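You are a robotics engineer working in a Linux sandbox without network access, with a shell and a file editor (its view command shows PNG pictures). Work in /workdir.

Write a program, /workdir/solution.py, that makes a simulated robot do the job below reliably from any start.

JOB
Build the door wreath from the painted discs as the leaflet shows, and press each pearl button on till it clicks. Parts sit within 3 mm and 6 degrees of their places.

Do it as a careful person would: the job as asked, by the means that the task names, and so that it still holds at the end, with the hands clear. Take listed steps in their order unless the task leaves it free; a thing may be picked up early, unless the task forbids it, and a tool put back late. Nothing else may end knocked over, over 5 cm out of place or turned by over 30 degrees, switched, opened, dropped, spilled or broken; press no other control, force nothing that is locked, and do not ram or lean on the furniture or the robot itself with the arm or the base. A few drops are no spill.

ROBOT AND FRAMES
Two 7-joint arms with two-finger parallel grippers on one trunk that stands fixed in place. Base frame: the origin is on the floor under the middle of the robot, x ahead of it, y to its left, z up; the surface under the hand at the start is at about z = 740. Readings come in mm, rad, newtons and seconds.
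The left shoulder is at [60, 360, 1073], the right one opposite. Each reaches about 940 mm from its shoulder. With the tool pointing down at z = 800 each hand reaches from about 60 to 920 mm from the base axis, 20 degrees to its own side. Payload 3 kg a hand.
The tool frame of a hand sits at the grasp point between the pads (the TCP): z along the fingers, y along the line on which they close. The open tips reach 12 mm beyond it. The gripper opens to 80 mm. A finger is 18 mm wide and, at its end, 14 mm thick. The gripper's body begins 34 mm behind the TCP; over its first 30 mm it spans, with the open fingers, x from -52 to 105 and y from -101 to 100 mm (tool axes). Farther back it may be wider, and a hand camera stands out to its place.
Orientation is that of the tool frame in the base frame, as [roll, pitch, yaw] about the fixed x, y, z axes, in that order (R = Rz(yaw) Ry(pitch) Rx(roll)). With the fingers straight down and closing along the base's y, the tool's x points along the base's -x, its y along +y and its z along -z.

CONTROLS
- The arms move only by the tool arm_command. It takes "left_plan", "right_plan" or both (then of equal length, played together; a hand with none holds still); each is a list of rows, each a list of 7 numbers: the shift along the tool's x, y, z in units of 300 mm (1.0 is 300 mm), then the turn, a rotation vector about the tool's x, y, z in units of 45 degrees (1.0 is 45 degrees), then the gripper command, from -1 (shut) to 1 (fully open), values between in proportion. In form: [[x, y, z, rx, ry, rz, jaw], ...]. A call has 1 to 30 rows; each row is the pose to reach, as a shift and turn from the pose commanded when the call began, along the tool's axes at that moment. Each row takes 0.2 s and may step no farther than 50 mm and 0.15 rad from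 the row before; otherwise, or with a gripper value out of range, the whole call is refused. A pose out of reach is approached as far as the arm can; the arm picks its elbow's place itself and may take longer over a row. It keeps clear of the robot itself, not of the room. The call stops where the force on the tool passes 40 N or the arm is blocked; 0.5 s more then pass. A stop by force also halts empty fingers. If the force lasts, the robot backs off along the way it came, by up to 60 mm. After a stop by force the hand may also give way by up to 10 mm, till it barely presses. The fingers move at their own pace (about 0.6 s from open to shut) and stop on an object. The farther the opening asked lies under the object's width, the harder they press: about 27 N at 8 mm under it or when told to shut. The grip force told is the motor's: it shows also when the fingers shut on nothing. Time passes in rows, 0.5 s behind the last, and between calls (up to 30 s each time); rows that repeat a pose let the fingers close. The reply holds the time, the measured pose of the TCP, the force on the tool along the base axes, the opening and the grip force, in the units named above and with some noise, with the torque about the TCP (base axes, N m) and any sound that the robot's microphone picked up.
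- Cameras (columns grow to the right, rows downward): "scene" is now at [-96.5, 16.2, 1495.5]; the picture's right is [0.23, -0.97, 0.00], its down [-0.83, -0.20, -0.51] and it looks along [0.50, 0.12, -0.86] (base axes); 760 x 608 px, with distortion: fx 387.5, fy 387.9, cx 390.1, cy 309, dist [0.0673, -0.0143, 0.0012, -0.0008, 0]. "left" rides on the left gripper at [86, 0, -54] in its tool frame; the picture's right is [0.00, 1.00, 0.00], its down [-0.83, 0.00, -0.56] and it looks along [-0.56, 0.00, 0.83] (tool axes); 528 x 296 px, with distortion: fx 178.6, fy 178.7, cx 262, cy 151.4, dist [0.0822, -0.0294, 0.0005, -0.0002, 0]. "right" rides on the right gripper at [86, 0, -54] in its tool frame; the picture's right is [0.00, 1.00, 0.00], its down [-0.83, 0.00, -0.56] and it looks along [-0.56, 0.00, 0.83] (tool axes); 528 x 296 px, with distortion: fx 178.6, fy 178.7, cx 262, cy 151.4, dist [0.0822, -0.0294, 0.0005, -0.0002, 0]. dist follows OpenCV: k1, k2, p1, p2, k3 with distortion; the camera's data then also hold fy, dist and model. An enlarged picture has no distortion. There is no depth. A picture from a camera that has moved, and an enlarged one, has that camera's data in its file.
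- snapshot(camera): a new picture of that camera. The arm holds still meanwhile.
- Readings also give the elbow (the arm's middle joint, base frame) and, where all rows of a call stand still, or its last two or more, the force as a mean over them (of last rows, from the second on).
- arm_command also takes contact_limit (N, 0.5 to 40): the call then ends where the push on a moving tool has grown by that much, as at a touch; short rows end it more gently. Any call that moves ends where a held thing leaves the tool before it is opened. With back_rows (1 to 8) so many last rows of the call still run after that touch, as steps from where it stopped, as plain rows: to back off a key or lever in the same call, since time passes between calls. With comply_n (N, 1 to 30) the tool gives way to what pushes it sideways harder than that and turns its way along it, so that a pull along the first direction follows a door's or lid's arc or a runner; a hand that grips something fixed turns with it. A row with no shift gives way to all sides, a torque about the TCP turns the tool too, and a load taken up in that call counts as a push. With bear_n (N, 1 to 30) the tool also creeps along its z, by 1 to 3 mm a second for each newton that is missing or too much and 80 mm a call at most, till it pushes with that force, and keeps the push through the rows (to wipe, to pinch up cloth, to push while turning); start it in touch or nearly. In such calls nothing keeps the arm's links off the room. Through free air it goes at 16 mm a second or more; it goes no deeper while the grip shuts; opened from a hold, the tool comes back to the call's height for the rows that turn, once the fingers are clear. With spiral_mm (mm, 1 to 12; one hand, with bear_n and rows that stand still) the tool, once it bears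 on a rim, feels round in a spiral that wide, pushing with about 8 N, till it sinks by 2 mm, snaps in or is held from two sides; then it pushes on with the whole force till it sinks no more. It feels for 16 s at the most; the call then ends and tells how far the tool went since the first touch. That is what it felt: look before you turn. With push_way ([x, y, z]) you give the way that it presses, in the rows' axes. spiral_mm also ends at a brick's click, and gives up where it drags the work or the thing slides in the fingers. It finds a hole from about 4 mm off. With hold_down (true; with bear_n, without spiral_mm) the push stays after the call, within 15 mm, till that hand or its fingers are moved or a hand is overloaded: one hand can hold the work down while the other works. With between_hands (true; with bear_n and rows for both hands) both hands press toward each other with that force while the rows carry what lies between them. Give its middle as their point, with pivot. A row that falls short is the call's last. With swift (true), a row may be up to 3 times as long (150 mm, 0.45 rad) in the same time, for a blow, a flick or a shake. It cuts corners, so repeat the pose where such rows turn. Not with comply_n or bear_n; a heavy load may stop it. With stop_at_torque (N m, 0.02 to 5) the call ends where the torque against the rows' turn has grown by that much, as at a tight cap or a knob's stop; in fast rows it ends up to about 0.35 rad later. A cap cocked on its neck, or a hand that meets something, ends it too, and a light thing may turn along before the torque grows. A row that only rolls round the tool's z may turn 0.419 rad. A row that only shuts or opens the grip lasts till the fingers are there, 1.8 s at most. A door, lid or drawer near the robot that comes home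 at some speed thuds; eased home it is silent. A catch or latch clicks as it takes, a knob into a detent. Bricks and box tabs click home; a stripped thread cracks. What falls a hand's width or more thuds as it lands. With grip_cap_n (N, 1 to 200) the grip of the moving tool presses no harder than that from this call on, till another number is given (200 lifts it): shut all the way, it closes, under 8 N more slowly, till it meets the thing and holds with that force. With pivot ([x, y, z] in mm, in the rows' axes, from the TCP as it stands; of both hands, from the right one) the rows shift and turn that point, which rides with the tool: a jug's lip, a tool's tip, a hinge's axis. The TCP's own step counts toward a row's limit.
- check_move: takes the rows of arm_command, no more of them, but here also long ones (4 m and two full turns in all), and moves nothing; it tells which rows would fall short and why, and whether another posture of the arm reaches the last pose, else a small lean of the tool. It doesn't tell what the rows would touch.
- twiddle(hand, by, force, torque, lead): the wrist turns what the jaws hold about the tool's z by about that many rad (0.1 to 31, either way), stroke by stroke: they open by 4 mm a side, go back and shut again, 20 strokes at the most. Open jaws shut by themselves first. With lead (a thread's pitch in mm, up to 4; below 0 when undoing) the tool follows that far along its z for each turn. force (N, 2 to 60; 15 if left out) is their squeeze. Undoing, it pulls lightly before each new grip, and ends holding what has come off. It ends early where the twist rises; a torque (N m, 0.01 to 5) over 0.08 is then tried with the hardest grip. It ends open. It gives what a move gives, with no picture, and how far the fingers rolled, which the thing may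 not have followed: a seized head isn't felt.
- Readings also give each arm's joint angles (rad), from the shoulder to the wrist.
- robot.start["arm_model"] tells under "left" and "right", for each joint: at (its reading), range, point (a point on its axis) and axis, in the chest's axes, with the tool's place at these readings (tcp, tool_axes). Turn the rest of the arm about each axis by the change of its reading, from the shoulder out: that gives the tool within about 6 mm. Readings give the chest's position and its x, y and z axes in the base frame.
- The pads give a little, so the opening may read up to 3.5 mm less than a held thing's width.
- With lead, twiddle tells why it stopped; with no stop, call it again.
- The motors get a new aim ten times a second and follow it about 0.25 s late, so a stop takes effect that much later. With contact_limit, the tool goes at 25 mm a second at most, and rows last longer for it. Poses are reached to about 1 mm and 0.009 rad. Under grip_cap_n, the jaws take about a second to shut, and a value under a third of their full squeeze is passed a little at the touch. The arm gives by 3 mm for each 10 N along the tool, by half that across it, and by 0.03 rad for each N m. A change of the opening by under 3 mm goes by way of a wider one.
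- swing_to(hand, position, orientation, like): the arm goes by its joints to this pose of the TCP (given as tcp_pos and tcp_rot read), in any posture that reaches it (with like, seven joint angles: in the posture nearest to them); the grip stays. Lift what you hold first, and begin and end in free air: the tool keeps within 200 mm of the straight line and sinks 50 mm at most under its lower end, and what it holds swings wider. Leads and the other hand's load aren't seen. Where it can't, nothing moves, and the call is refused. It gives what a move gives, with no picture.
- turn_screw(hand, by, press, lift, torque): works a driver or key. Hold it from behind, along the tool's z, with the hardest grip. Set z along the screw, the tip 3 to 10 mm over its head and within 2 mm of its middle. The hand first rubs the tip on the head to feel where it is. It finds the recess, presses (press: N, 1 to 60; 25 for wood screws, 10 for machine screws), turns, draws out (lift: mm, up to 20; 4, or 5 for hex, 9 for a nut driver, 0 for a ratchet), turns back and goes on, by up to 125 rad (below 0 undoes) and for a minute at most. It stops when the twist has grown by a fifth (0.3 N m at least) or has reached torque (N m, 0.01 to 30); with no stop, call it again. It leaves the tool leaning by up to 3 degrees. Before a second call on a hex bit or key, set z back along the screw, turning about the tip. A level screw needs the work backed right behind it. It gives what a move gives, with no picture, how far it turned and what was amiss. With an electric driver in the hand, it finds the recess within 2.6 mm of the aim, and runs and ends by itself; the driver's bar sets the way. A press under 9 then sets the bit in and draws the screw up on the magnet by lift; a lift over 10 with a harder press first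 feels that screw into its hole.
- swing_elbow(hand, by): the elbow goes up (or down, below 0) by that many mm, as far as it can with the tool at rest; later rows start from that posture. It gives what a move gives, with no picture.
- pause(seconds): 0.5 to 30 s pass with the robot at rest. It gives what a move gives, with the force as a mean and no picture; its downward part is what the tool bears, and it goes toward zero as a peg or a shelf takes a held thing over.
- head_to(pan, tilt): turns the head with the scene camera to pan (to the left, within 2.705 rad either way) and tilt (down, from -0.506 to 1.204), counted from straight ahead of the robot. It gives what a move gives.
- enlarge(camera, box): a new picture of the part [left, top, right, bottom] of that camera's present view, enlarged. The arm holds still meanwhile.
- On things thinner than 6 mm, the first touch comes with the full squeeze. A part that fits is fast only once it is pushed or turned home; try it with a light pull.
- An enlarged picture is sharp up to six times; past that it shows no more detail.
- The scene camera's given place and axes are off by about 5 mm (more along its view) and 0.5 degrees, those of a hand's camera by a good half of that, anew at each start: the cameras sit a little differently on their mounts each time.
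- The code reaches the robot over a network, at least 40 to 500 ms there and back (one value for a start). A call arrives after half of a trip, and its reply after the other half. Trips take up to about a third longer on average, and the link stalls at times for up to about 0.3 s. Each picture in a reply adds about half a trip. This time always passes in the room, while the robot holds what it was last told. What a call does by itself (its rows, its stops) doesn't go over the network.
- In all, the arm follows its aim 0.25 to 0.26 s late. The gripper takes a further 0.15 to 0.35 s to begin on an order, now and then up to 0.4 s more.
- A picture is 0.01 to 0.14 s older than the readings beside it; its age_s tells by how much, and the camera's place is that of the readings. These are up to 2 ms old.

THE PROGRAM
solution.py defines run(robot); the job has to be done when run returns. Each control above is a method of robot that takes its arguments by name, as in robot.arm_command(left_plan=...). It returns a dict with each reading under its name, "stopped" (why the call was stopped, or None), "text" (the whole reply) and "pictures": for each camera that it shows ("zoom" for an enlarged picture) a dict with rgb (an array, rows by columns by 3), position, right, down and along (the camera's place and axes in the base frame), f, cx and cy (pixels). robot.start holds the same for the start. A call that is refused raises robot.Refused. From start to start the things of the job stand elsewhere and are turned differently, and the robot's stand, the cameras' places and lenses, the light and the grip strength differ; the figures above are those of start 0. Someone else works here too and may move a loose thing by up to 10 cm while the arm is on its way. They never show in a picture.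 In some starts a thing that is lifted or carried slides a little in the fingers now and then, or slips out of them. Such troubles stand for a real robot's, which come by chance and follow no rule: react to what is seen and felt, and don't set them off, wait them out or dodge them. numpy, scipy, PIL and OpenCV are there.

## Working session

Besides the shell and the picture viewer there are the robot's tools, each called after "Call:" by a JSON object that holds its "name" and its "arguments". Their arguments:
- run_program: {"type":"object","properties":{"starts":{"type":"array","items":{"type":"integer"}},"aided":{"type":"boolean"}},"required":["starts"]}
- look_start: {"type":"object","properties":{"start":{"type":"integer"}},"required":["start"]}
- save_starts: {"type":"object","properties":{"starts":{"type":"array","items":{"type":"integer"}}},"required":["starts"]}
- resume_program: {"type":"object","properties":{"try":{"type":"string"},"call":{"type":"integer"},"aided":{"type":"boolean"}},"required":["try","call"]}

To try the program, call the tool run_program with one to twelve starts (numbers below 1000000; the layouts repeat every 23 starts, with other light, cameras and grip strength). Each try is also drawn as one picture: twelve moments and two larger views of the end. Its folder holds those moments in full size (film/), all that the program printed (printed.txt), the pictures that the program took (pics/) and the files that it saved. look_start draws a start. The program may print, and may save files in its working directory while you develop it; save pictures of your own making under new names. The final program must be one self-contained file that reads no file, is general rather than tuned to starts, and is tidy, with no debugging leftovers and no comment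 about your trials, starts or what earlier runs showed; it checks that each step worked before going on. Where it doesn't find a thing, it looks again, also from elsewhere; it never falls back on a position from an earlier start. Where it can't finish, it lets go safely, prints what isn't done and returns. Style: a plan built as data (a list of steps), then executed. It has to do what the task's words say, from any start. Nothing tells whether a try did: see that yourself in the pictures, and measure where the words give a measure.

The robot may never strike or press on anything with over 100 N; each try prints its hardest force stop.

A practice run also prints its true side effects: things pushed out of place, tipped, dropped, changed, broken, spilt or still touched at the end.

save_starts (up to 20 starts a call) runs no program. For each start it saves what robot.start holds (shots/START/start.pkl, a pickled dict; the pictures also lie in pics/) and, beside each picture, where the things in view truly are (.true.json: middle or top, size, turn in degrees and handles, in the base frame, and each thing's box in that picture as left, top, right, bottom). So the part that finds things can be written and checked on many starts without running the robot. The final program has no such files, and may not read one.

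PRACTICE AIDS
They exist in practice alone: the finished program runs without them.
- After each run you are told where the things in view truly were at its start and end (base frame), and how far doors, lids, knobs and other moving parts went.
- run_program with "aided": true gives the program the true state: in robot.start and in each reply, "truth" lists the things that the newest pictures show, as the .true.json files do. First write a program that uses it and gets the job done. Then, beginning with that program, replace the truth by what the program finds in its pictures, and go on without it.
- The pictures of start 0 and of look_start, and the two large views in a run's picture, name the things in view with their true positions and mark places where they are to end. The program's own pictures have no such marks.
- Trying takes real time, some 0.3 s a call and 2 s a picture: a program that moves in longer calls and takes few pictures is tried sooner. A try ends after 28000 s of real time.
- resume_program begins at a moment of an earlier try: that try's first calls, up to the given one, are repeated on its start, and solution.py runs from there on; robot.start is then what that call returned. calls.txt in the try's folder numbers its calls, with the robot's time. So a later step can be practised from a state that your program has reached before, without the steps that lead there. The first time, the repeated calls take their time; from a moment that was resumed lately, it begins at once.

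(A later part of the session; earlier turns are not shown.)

```bash
cd /workdir && cat src/h_planning.py src/i_builder.py
```

```text
# --------------------------------------------------------------------------------- planning

PAD_HALF, PAD_DEPTHS = 7.5, (-8, 11)  # the part of a pad that can be relied on
LEAST_GAP = 1.2
YAWS = turn(Z, np.arange(0, 360, 15))


@dataclass(eq=False)
class Grip:
    """A way for a hand to take a part."""
    hand: Hand
    hold: np.ndarray  # the part's pose in the tool frame
    width: float
    play: float  # between each open finger and the part
    cost: float
    direct: bool = False  # the part can go on its peg without being put down first


def standoff(tools, length):
    """Tool poses drawn back from a grip, as steeply as the pads let the part pass."""
    across = tools[..., :3, 1]
    return shift(unit(Z - across * across[..., 2:]) * length) @ tools


def grip_poses(part):
    """Tool poses that would hold the part, with the widths and how poor each hold is."""
    kind, axis = part.kind, part.pose[:3, 2]
    across = unit(np.cross(Z, axis)) if 1 < tilt(part.pose) < 179 else Y
    closings = [(turn(axis, spin)[:3, :3] @ across, 2 * kind.radius) for spin in range(0, 360, 15)]
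    closings += [(side * axis, kind.height) for side in (1, -1) if not kind.span]
    line = np.outer(np.arange(kind.deck + 0.5, kind.height - kind.crown), Z)
    offsets = np.array(list(product((0, -4, 4), [0], (0, 4, 6.5, 8, 10, 12))), float)
    frames, widths = [], []
    for closing, width in closings:
        if abs(closing[2]) < 0.55:
            fingers = unit(closing * closing[2] - Z)
            frame = shift(placed(part.pose, line).mean(0) if width != kind.height else part.middle)
            frame[:3, :3] = np.column_stack([np.cross(closing, fingers), closing, fingers])
            frames.append(frame)
            widths.append(width)
    within = (turn(Y, np.arange(-35, 57, 7))[:, None] @ shift(-offsets)).reshape(-1, 4, 4)
    tools = (np.array(frames)[:, None] @ within).reshape(-1, 4, 4)
    widths = np.repeat(widths, len(within))
    x, _, z = placed(inv(tools) @ part.pose, line).T
    touching = (abs(x) < PAD_HALF) & (z > PAD_DEPTHS[0]) & (z < PAD_DEPTHS[1])
    length = touching.sum(0)
    poorness = np.maximum(10 - length, 0) * 0.6 + abs((x * touching).sum(0)) / np.maximum(length, 1) * 0.4
    poorness += 6 * abs(tools[:, 2, 1]) + angle_between(tools[:, :3, 2], -Z) / 15
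    return tools[length >= 5], widths[length >= 5], poorness[length >= 5]


def the_right_way_up(kind, hold):
    """The hold, with a reversible part's top toward the hand."""
    return hold @ shift(Z * kind.height) @ turn(X, 180) if kind.reversible and hold[2, 2] > 0 else hold


class Planner:
    """Chooses grips, and the tool poses at which a held part is mounted or put down."""

    def __init__(self, world, hands):
        self.world, self.hands = world, hands

    def grips(self, hand, part):
        """The grips that are within reach and clear of everything, best first."""
        world = self.world
        tools, widths, costs = grip_poses(part)
        usable = hand.reaches(tools) & hand.reaches(standoff(tools, 45))
        under, around = world.floors() + part.prisms()[1:], world.obstacles(part)
        grips = []
        for width in set(widths[usable]):
            chosen = np.flatnonzero(usable & (widths == width))
            chosen = chosen[hand.clearance(tools[chosen], under, width + 5) > LEAST_GAP]
            room = hand.clearance(tools[chosen], around, width + 5)
            chosen, room = chosen[room > LEAST_GAP], room[room > LEAST_GAP]
            if not len(chosen):
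                continue
            wide = hand.clearance(tools[chosen], under + around, width + 11) > LEAST_GAP
            total = costs[chosen] + hand.effort(tools[chosen]) / 2 + np.maximum(7 - room, 0) * 0.7 + 2 * ~wide
            grips += [Grip(hand, inv(tool) @ part.pose, width, 5.5 if roomy else 2.5, cost)
                      for tool, roomy, cost in zip(tools[chosen], wide, total)]
        return sorted(grips, key=lambda grip: grip.cost)

    def choose(self, part, peg, hands, mount=True):
        """The best grip for getting the part onto the peg, or nearer to that; None if there is none."""
        kind, options = part.kind, []
        for hand in hands:
            distinct = {}
            for grip in self.grips(hand, part):
                hold = grip.hold[:3] if kind.keyed else grip.hold[:3, 2:]
                distinct.setdefault(tuple(np.round(hold, 1).ravel() + 0.0), grip)
            for rank, grip in enumerate(distinct.values()):
                held = Part(kind, the_right_way_up(kind, grip.hold))
                costs = self.mountings(hand, held, peg, part.pose @ inv(grip.hold))[1] if mount and rank < 200 else []
                grip.direct = len(costs) > 0
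                grip.cost += costs[0] if grip.direct else 40 + min(self.landings(hand, held, grip.width)[1], default=np.inf)
                options.append(grip)
                if grip.direct and rank >= 12:
                    break
        for grip in sorted(options, key=lambda grip: grip.cost)[:12]:
            if np.isfinite(grip.cost) and grip.hand.route(standoff(part.pose @ inv(grip.hold), 45)) is not None:
                return grip
        return None

    def lookout(self, tools, kind, peg):
        """From tool poses at a seat, those from which the camera sees the peg past the held part."""
        level = self.world.wreath.level(peg)
        back = -unit(tools[..., :3, 0] * [1, 1, 0]) * (kind.span + 12)
        return shift(back + Z * (max(peg.top + 20, 84 if kind.span else 0) - level)) @ tools

    def mountings(self, hand, held, peg, start=None):
        """The tool poses that seat the held part on the peg, best first, and their costs."""
        kind, solids = held.kind, self.world.solids()
        tools = self.world.wreath.seat(peg) @ (YAWS[:1] if kind.keyed else YAWS) @ inv(held.pose)
        lean = angle_between(tools[0, :3, 2], -Z)
        if lean > 40:
            return tools[:0], []
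        lookouts = self.lookout(tools, kind, peg)
        reached = hand.reaches(tools) & hand.reaches(lookouts)
        if not reached.any():
            return tools[:0], []
        tools, lookouts = tools[reached], lookouts[reached]
        opening = 2 * kind.radius + 11
        seated, raised, looking = hand.clearance(np.stack([tools, shift(Z * 7) @ tools, lookouts]), solids, opening)
        costs = hand.effort(tools, start) / 2 + lean / 8 + np.maximum(8 - raised, 0) + np.maximum(1.2 - seated, 0) * 3
        order = [k for k in np.argsort(costs) if seated[k] > 0.3 and raised[k] > 3 and looking[k] > 8]
        return tools[order], costs[order]

    @staticmethod
    def landings(hand, held, width):
        """Tool poses that rest the held part on a floor at the origin, best first, and their costs.

        Best is a part that ends upright; next best is one that lies on its side.
        """
        kind = held.kind
        tools = fingers_down(0, np.arange(-42, 64, 3))
        tools = shift(-placed(tools, held.middle[None])[:, 0] * [1, 1, 0]
                      - np.outer(kind.lowest(tools @ held.pose), Z)) @ tools
        leans = tilt(tools @ held.pose)
        costs = np.where(leans < kind.rights_itself - 6, 16 * leans / kind.rights_itself,
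                         np.where(abs(leans - 90) < 25, 30 + abs(leans - 90) / 4, np.inf))
        costs += angle_between(tools[:, :3, 2], -Z) / 40
        clear = lowest_point(tools, width + 11) > LEAST_GAP - 0.7
        order = [k for k in np.argsort(costs) if clear[k] and np.isfinite(costs[k])]
        return tools[order], costs[order]

    def handy(self, hand, points):
        """Which points the hand reaches in a plain posture."""
        tools = shift(points + 20 * Z)[:, None] @ np.concatenate([YAWS[::3] @ fingers_down(0, pitch) for pitch in (0, 14)])
        return (hand.posture(tools)[3] > 0.3).any(1)

    def free_places(self, kind, peg, near):
        """Roomy places on the floors, from where a hand can get to the peg, and their costs."""
        world = self.world
        points = placed(world.table, grid(np.arange(-140, 300, 15), np.arange(-540, 541, 15)))
        room = np.min([prism_gaps(solid, points)[0] for solid in world.obstacles()], axis=0)
        room = np.minimum(room, norm((points - spot(world.wreath.pose))[:, :2], axis=1) - 170)
        for board in world.floors()[1:]:
            beside = prism_gaps(board, points)[0]
            room = np.minimum(room, abs(beside))
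            points[beside < 0, 2] += BOARD_TOP
        room -= kind.extent
        points, room = points[room > 6], room[room > 6]
        useful = np.zeros(len(points), bool)
        for hand in self.hands:
            if self.handy(hand, world.wreath.tip(peg)[None])[0]:
                useful |= self.handy(hand, points)
        costs = np.maximum(35 - room, 0) / 3 + norm(points - near, axis=1) / 150 + 25 * ~useful
        return points, costs + 4 * ~world.on_table(points, 130)

    def put_downs(self, hand, peg):
        """Tool poses at which the held part can be put down, best first."""
        held, world = hand.held, self.world
        landings, landing_costs = self.landings(hand, held, hand.opening)
        places, place_costs = self.free_places(held.kind, peg, spot(hand.pose))
        landings = (YAWS[:, None] @ landings).reshape(-1, 4, 4)
        costs = place_costs[:, None] + np.tile(landing_costs, len(YAWS))
        for batch in np.array_split(np.argsort(costs, axis=None)[:60000], 20):
            place, landing = np.unravel_index(batch, costs.shape)
            tools = shift(places[place]) @ landings[landing]
            clear = hand.reaches(tools) & hand.reaches(shift(Z * 70) @ tools)
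            clear[clear] = hand.clearance(tools[clear], world.obstacles(), hand.opening + 11) > 6
            clear[clear] = hand.clearance(tools[clear], world.floors(), hand.opening + 11) > LEAST_GAP - 0.8
            if clear.any():
                return tools[clear][np.argsort(costs.flat[batch][clear] + hand.effort(tools[clear]) / 2)]
        return landings[:0]


# --------------------------------------------------------------------------------- building


@dataclass(frozen=True)
class Step:
    """Put a part of the kind on the peg, as the leaflet's picture of that number shows."""
    picture: int
    kind: Kind
    peg: Peg

    def __str__(self):
        return f"picture {self.picture}, {self.kind.name} at {self.peg.bearing} degrees from the hanger"


PLAN = [
    *[Step(2, SHORT, peg) for peg in SHORT_PEGS],
    Step(3, RED, RED_PEG), Step(3, PINK, PINK_PEG), Step(3, VIOLET, VIOLET_PEG),
    *[Step(4, TALL, peg) for peg in TALL_PEGS],
    Step(5, WHITE, WHITE_PEG), Step(5, BLUE, BLUE_PEG), Step(5, YELLOW, YELLOW_PEG),
    *[Step(6, PEARL, peg) for peg in SHORT_PEGS + TALL_PEGS],
    Step(7, BUTTERFLY, BUTTERFLY_POST), Step(7, BOW, BOW_POST),
]
ATTEMPTS = 12


class Builder:
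    """Carries out steps: takes a part, turns it upright if need be, and mounts it."""

    def __init__(self, robot):
        self.robot, self.world = robot, World()
        self.surveyor = Surveyor(robot, self.world)
        self.hands = self.surveyor.hands
        self.planner = Planner(self.world, self.hands)
        self.unsure = True  # the bench has to be surveyed before the next move

    def carry_out(self, step):
        """Whether the step got done."""
        for _ in range(ATTEMPTS):
            try:
                self.empty_hands(step.peg)
                if self.unsure or not self.world.loose(step.kind):
                    self.surveyor.survey()
                    self.unsure = False
                if self.advance(step):
                    return True
            except (Setback, self.robot.Refused) as setback:
                print(f"{step}: {setback}")
                self.unsure = True
        return False

    def advance(self, step):
        """Move one part; whether that completed the step."""
        ring = spot(self.world.wreath.pose)
        parts = sorted(self.world.loose(step.kind), key=lambda part: norm(part.middle - ring) + 5 * tilt(part.pose))
        if not parts:
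            raise Setback(f"no {step.kind.name} is to be seen")
        moves = [(other, False) for other in self.in_the_way(parts[0], step.peg)]
        moves += [(part, True) for part in parts] + [(other, False) for other in self.neighbours(parts)]
        for part, mount in moves:
            grip = self.planner.choose(part, step.peg, self.hands, mount)
            if grip is None and not part.measured:
                self.surveyor.measure(self.surveyor.use(self.surveyor.nearest_hand(part.middle)), part)
                grip = self.planner.choose(part, step.peg, self.hands, mount)
            if grip is None:
                continue
            hand = self.surveyor.use(grip.hand)
            self.surveyor.measure(hand, part)
            grip = self.planner.choose(part, step.peg, [hand], mount)
            if grip is None:
                return False
            self.pick(part, grip)
            if grip.direct and self.mount(hand, step.peg):
                return True
            self.put_down(hand, step.peg)
            return False
        raise Setback(f"no {step.kind.name} can be gripped")

    def in_the_way(self, part, peg):
        """The loose parts that lie on this one, or that it would cover on the peg."""
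        span, seat = part.kind.span, spot(self.world.wreath.seat(peg))
        for other in self.world.parts:
            lies_on = (norm((other.middle - part.middle)[:2]) < span + other.kind.span - 15 * other.kind.keyed
                       and other.kind.lowest(other.pose) > part.kind.lowest(part.pose) + 0.5)
            covered = norm((other.middle - seat)[:2]) < span + other.kind.extent + (12 if span else 25)
            if other is not part and (lies_on or covered):
                yield other

    def neighbours(self, parts):
        """The other loose parts that may keep the fingers from these."""
        return [other for other in self.world.parts if other not in parts
                and any(distance(other.prisms(), part.middle[None], 50)[0] < 35 for part in parts)]

    def pick(self, part, grip):
        hand, kind = grip.hand, part.kind
        hand.jaw = grip.width + 2 * grip.play
        hand.travel([standoff(part.pose @ inv(grip.hold), 45)])
        self.surveyor.confirm(hand, part)
        tool = part.pose @ inv(grip.hold)
        hand.settle(standoff(tool, kind.height + 6 if tilt(part.pose) < 10 else 28))
        if hand.touch(tool, 6)[0] > 2:
            hand.mishaps.append(tool)
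            raise Setback(f"something keeps the fingers from the {kind.name}")
        hand.set_jaw(0)
        if not -4 < hand.opening - grip.width < 1:
            hand.mishaps.append(tool)
            raise Setback(f"the fingers did not close well on the {kind.name}")
        taken = Part(kind, inv(hand.pose) @ part.pose)
        hand.held = Part(kind, the_right_way_up(kind, shift(-Y * taken.middle[1]) @ taken.pose))
        self.world.parts.remove(part)
        hand.rise(14, step=4)
        hand.rise(30)

    def mount(self, hand, peg):
        """Put the held part on the peg; False if it cannot go on as it is held."""
        kind, wreath = hand.held.kind, self.world.wreath
        for _ in range(3):
            tools, _ = self.planner.mountings(hand, hand.held, peg)
            if not len(tools):
                return False
            hand.travel(self.planner.lookout(tools, kind, peg))
            self.surveyor.check_peg(hand, peg)
            self.surveyor.check_grip(hand)
            tools, _ = self.planner.mountings(hand, hand.held, peg)
            turns = np.degrees(norm(rotation_vector(inv(hand.pose) @ tools), axis=1)) if len(tools) else [180]
            if min(turns) > 25:
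                continue
            tool = tools[np.argmin(turns)]
            if self.slide_on(hand, tool, peg):
                hand.release()
                if not self.surveyor.check_seat(hand, kind, peg):
                    raise Setback(f"the {kind.name} is not on its seat")
                wreath.stacks[peg].append(kind)
                return True
            hand.mishaps.append(tool)
            hand.rise(20)
        raise Setback(f"the {kind.name} does not go on")

    def slide_on(self, hand, tool, peg):
        """Lower the held part over the peg toward its seated tool pose; whether it went on."""
        depth = peg.top - self.world.wreath.level(peg)
        hand.glide(shift(Z * (hand.pose[2, 3] - tool[2, 3])) @ tool)
        hand.settle(shift(Z * (depth + 3)) @ tool)
        if hand.held.kind.clicks:
            return any("snap" in hand.touch(shift(-Z * beyond) @ tool, newtons)[1]["text"]
                       for beyond, newtons in ((1, 4), (5, 15)))
        return any(hand.touch(shift(-Z) @ tool, newtons)[0] < 3.5 for newtons in (4, 6))

    def put_down(self, hand, peg):
        """Stand the held part on a free place, as upright as the grip allows."""
        held = hand.held
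        for _ in range(4):
            tools = self.planner.put_downs(hand, peg)[:20]
            hand.travel(shift(Z * 25) @ tools)
            tool = tools[np.argmin([norm(shift(Z * 25) @ tool - hand.pose) for tool in tools])]
            if hand.touch(shift(-Z * 4) @ tool, 3)[0] < 12:
                pose = hand.pose @ held.pose
                if tilt(pose) < held.kind.rights_itself:
                    pose = shift((*spot(pose)[:2], held.kind.lowest(tool @ held.pose))) @ turn(Z, heading(pose[:3, 0]))
                self.world.parts.append(Part(held.kind, pose))
                return hand.release()
            hand.mishaps.append(tool)
        raise Setback(f"no free place for the {held.kind.name}")

    def empty_hands(self, peg):
        """After a setback, put down what a hand still holds."""
        for hand in self.hands:
            if hand.held:
                hand.set_jaw(0)
            if hand.held and hand.opening > 8:
                self.put_down(hand, peg)
            elif hand.jaw == 0:
                hand.release()

    def finish(self):
        """Leave the hands empty and clear of the bench."""
        for _ in range(3):
            try:
                if self.world.leaflet is not None:
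                    self.empty_hands(PEGS[0])
                    self.surveyor.use(None)
                return
            except (Setback, self.robot.Refused) as setback:
                print(f"clearing the hands: {setback}")


def run(robot):
    builder = Builder(robot)
    steps = list(PLAN)
    while steps and builder.carry_out(steps[0]):
        print(f"done: {steps.pop(0)}")
    builder.finish()
    for step in steps:
        print(f"NOT DONE: {step}")
```

```bash
cd /workdir && cat dev_run.py mk.sh ed.py ov.py rp.py calls.py; ls runs; df -h . | tail -1
```

```text
# ======================================================================== development only
import pickle, time, traceback, sys, os, builtins
np.set_printoptions(precision=1, suppress=True, linewidth=220)
TRUTH = {}; SPY = [None]; OVER = []; LINES = []
def log(*a):
    line = '[%d %.0fs] ' % (SPY[0].n, SPY[0].clock) + ' '.join(str(x) for x in a); LINES.append(line)
def print(*a):
    log('>>>', *a); snapshot(str(a[0]))
    if not str(a[0]).startswith(('done', 'NOT')): builtins.print(LINES[-1][:260] if 'Trace' not in LINES[-1] else LINES[-1])
class Spy:
    def __init__(s, robot):
        s.robot = robot; s.start = robot.start; s.Refused = robot.Refused; s.n = 0; s.clock = 0; s.log = []; s.pics = 0; s.things = []; s.note(robot.start)
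    def note(s, r):
        t = r.get('truth'); t = t['things'] if isinstance(t, dict) else t
        if t: s.things = t
    def __getattr__(s, name):
        f = getattr(s.robot, name)
        def call(**k):
            try: r = f(**k)
            except s.Refused as e:
                s.log.append((name, k, str(e))); log('REFUSED', name, e); raise
            s.n += 1; s.clock = r.get('clock', s.clock); s.note(r); s.pics += len(r.get('pictures', {}))
            c = dict(r); c['pictures'] = {n: {**p, 'rgb': cv2.imencode('.png', p['rgb'])[1]} for n, p in r.get('pictures', {}).items()}
            s.log.append((name, k, c))
            if r.get('stopped') and 'as much as was asked' not in r['stopped']: log('STOPPED', r['stopped'])
            if 'heard' in r.get('text', ''): log('HEARD', r['text'][r['text'].index('heard'):][:60].split('\n')[0])
            return r
        return call
def near_truth(p):
    if not SPY[0].things: return ''
    t = min(SPY[0].things, key=lambda t: norm(t['centre'] - p)); d = p - t['centre']
    return 'TRUE %s err %s tilt %s' % (t['name'], d, t['tilt']) if norm(d) < 30 else 'true?'
def overlay(v, shape, pose, text):
    im = np.ascontiguousarray(v.rgb[:, :, ::-1]).astype(np.uint8)
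    for u in v.project(shape.edges(v, pose)[0]): cv2.circle(im, (int(u[0] * 16), int(u[1] * 16)), 14, (255, 0, 0), -1, cv2.LINE_AA, 4)
    cv2.putText(im, text, (4, 18), 0, .6, (0, 0, 255), 2)
    OVER.append((SPY[0].n, text, cv2.imencode('.jpg', im)[1]))
_locate = locate; FITS = []; WORLDS = []; B = [None]
_vinit = View.__init__
def vinit(s, *a): _vinit(s, *a); s.n = SPY[0].n
View.__init__ = vinit
def true_part(kind, p):
    word = kind.name.split()[0]; T = [t for t in SPY[0].things if word in t['name'] and norm(t['centre'] - p) < 25]
    return min(T, key=lambda t: norm(t['centre'] - p)) if T else None
def locate(shape, views, guesses, *a, **k):
    pose, fit = _locate(shape, views, guesses, *a, **k); f = sys._getframe(1); who = f.f_code.co_name
    kind = [k for k in KINDS if k.shape is shape]; nm = kind[0].name if kind else ''
    if who == 'examine': return pose, fit
    FITS.append((who, nm, [v.n for v in views], guesses[0], pose, fit))
    if who == 'check_grip':
        h = f.f_locals['hand']; a, b = h.held, Part(kind[0], inv(h.pose) @ pose); t = true_part(kind[0], placed(h.pose, a.middle[None])[0])
        log('  ', who, nm, 'was', a.middle, 'moved', b.middle - a.middle, 'turned', np.degrees(rotation_vector(b.pose @ inv(a.pose))), 'fit %.2f' % fit, 'w', h.opening,
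            'TRUE moved %s tilt %s (%.0f)' % (placed(inv(h.pose), np.array([t['centre']], float))[0] - a.middle, t['tilt'], tilt(pose)) if t else '')
    elif who in ('check_peg', 'confirm', 'check_seat'):
        log('  ', who, nm, 'moved', spot(pose) - spot(guesses[0]), 'turn %.1f' % np.degrees(norm(rotation_vector(inv(guesses[0]) @ pose))), 'fit %.2f' % fit)
    else: log('  ', who, nm, spot(pose), 'yaw %.1f fit %.2f' % (heading(pose[:3, 0]), fit))
    overlay(views[-1], shape, pose, '%d %s %s %.2f' % (SPY[0].n, who, nm, fit))
    return pose, fit
_examine = Surveyor.examine
def examine(s, kind, views, point, *a, **k):
    part = _examine(s, kind, views, point, *a, **k); who = sys._getframe(1).f_code.co_name
    log('  ', who, kind.name, views[-1].source.name, len(views), part.middle, 'tilt %.0f fit %.2f' % (tilt(part.pose), part.fit), near_truth(part.middle))
    FITS.append((who, kind.name, [v.n for v in views], point, part.pose, part.fit))
    for v in views: overlay(v, kind.shape, part.pose, '%d %s %s %.2f' % (SPY[0].n, who, kind.name, part.fit))
    return part
Surveyor.examine = examine
def snapshot(why):
    b = B[0]; w = b.world
    if w.table is None: return
    WORLDS.append(dict(n=SPY[0].n, why=why, table=w.table, leaflet=w.leaflet, boards=list(w.boards), ring=w.wreath.pose, doubt=w.doubt,
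        stacks=[[k.name for k in w.wreath.stacks[p]] for p in PEGS], parts=[(p.kind.name, p.pose, p.fit) for p in w.parts],
        held=[h.held and (h.held.kind.name, h.held.pose) for h in b.hands], mishaps=[list(h.mishaps) for h in b.hands]))
_binit = Builder.__init__
def binit(s, robot): B[0] = s; _binit(s, robot)
Builder.__init__ = binit
_choose = Planner.choose
def choose(*a, **k): snapshot('choose'); return _choose(*a, **k)
Planner.choose = choose
def trace(cls, name, before=None, after=None):
    f = getattr(cls, name)
    def g(*a, **k):
        if before: log(name, before(*a, **k))
        t = time.process_time(); r = f(*a, **k)
        if after: log('  ', name, after(r, *a, **k), '(%.1f cpu)' % (time.process_time() - t))
        return r
    setattr(cls, name, g)
trace(Hand, 'touch', after=lambda r, h, goal, n: 'left %.1f off %s limit %s force %s' % (r[0], spot(h.pose) - spot(goal), n, r[1][h.name + '_wrist_force']))
trace(Hand, 'calibrate', after=lambda r, h, p: '%s %s %s %s' % (h.name, spot(h.mount), np.degrees(rotation_vector(h.mount)), near_truth(p.middle)))
trace(Surveyor, 'survey', before=lambda s: '', after=lambda r, s: 'missing %s' % [(k.name, s.world.missing(k)) for k in KINDS if s.world.missing(k)])
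trace(Planner, 'choose', after=lambda g, s, part, *a, **k: '%s at %s tilt %.0f: ' % (part.kind.name, part.middle, tilt(part.pose)) + ('None' if g is None else '%s direct %s cost %.1f width %s play %s tool %s' % (g.hand.name, g.direct, g.cost, g.width, g.play, g.hand.coordinates(part.pose @ inv(g.hold)))))
trace(Builder, 'pick', after=lambda r, s, part, g: 'width %s held %s lean %.0f' % (g.hand.opening, g.hand.held.middle, 180 - tilt(g.hand.held.pose)))
trace(Builder, 'put_down', before=lambda s, h, p: h.name, after=lambda r, s, h, p: '%s tool %s' % (s.world.parts[-1].middle, h.coordinates(h.pose)))
trace(Builder, 'slide_on', before=lambda s, h, tool, p: '%s %s' % (h.name, h.coordinates(tool)))
_hue = Surveyor.petal_hue
def petal_hue(part, view):
    r = _hue(part, view); line = '   hue %.2f %.2f cast %.2f %.2f %s' % (*r, *view.source.cast, near_truth(part.middle))
    if not any(l.endswith(line) for l in LINES[-8:]): log(line)
    return r
Surveyor.petal_hue = staticmethod(petal_hue)
_run = run; ATTEMPTS = 5
def run(robot):
    robot = SPY[0] = Spy(robot); t = time.time(); c = time.process_time()
    try: _run(robot)
    except Exception: print(traceback.format_exc()[-1200:])
    builtins.print('END calls %d pics %d robot %.0fs real %.0fs cpu %.0fs done %d' % (robot.n, robot.pics, robot.clock, time.time() - t, time.process_time() - c, sum('>>> done' in l for l in LINES)))
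    open('log.txt', 'w').write('\n'.join(LINES) + '\n')
    if not os.environ.get('REPLAY'): pickle.dump(dict(start=robot.start, log=robot.log, fits=FITS, worlds=WORLDS, mounts={c.name: c.mount for c in [B[0].surveyor.head, *B[0].hands]}), open('rec.pkl', 'wb'))
    pickle.dump(OVER, open('over.pkl', 'wb'))
#!/bin/bash
# usage: mk.sh [dev files...]   builds core.py and solution.py
cd /workdir; cat src/[a-z]_*.py > core.py; cat core.py "$@" > solution.py; python3 -m py_compile solution.py
import glob
def sub(key, old, new):
    path=glob.glob(f'/workdir/src/{key}_*.py')[0] if len(key)==1 else key
    s=open(path).read(); assert s.count(old)==1, (path, s.count(old), old); open(path,'w').write(s.replace(old,new))
def between(key, a, b, new):
    path=glob.glob(f'/workdir/src/{key}_*.py')[0] if len(key)==1 else key
    s=open(path).read(); assert s.count(a)==1,(s.count(a),a); i=s.index(a); j=s.index(b,i) if b else len(s); open(path,'w').write(s[:i]+new+s[j:])
# ov.py RUN pattern [first last] [cols scale] : montage of overlays
import sys, pickle, re, glob, cv2
from mont import mont, find
run=sys.argv[1]; run=find(run)
O=pickle.load(open(run+'/over.pkl','rb')); a=[float(x) for x in sys.argv[3:]]+[0,1e9,4,.8][len(sys.argv)-3:]
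ims=[cv2.imdecode(i,1) for n,t,i in O if re.search(sys.argv[2],t) and a[0]<=n<=a[1]]
ims=[cv2.resize(i,None,fx=296/i.shape[0],fy=296/i.shape[0],interpolation=cv2.INTER_AREA) if i.shape[0]>296 and a[3]<=1 else i for i in ims]
print(len(ims)); mont(ims[:36],int(a[2]),'v/a.png',a[3])
"""Offline access to a recorded run."""
import pickle, glob, re, types, numpy as np, cv2
import core
from mont import mont, find
from core import *
np.set_printoptions(precision=2,suppress=True,linewidth=220)
class Run:
    def __init__(s, k):
        s.dir=find(k); D=pickle.load(open(s.dir+'/rec.pkl','rb')); s.start=D['start']
        s.calls=[None]+[c for c in D['log'] if not isinstance(c[2],str)]; s.log=open(s.dir+'/log.txt').read()
        s.mounts={'scene':np.eye(4)}
        for m in re.finditer(r'calibrate (left|right) \[(.*?)\] \[(.*?)\]',s.log):
            s.mounts[m[1]]=shift(np.array(m[2].split(),float))@turn(np.array(m[3].split(),float),1)
        s.mounts.update(D.get('mounts',{})); s.fits=D.get('fits',[]); s.worlds=D.get('worlds',[])
    def reading(s,n):
        while n>0 and 'left_tcp_pos' not in s.calls[n][2]: n-=1
        return s.calls[n][2] if n else s.start
    def tool(s,n,side):
        r=s.reading(n); P=shift(r[side+'_tcp_pos']); P[:3,:3]=Rotation.from_euler('xyz',r[side+'_tcp_rot']).as_matrix(); return P
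    def truth(s,n):
        t=s.calls[n][2].get('truth',[]); return t['things'] if isinstance(t,dict) else t
    def view(s,n):
        name,k,c=s.calls[n]; side=k['camera']; p=dict(c['pictures']['zoom']); p['rgb']=cv2.imdecode(p['rgb'],1)
        src=types.SimpleNamespace(name=side,mount=s.mounts.get(side,np.eye(4)),pose=None,opening=None,cast=np.zeros(2))
        if side!='scene': src.pose=s.tool(n,side); src.opening=s.reading(n)[side+'_gripper_width']
        return View(p,src)
def draw(v,shape,pose,text='',scale=2):
    im=cv2.resize(np.ascontiguousarray(v.rgb[:,:,::-1]).astype(np.uint8),None,fx=scale,fy=scale,interpolation=cv2.INTER_CUBIC)
    for u in v.project(shape.edges(v,pose)[0]): cv2.circle(im,(int(((u[0]+.5)*scale-.5)*16),int(((u[1]+.5)*scale-.5)*16)),18,(255,60,0),-1,cv2.LINE_AA,4)
    cv2.putText(im,text,(4,18),0,.6,(0,0,255),2); return im
import pickle,sys,glob,numpy as np
from mont import find
np.set_printoptions(precision=2,suppress=True,linewidth=220)
D=pickle.load(open(find(sys.argv[1])+'/rec.pkl','rb')); a,b=int(sys.argv[2]),int(sys.argv[3]); n=0
for name,k,c in D['log']:
    if not isinstance(c,str): n+=1
    if a<=n<=b:
        if name=='enlarge': print(n,name,k); continue
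        if isinstance(c,str): print(n,name,'REFUSED',c); continue
        s='left' if 'left_plan' in k or k.get('hand')=='left' else 'right'; P=k.get(s+'_plan')
        print(n,name,s,len(P) if P else '',np.array(P[-1])*[300,300,300,45,45,45,1] if P else '',{x:y for x,y in k.items() if 'plan' not in x},c['clock'],c[s+'_tcp_pos'],c[s+'_tcp_rot'],'w',c[s+'_gripper_width'],'F',c[s+'_wrist_force'],'J',c[s+'_joint angles'],'E',c[s+'_elbow'],c['stopped'] or '')
        if len(sys.argv)>4: print('    ',c['text'][:int(sys.argv[4])])
002_start0
003_start0
004_start0
005_start0
006_start0
007_start0
008_start0
009_start0
010_start0
011_start0
011_start1
011_start2
/dev/vda        252G  2.6G   79G   4% /
```

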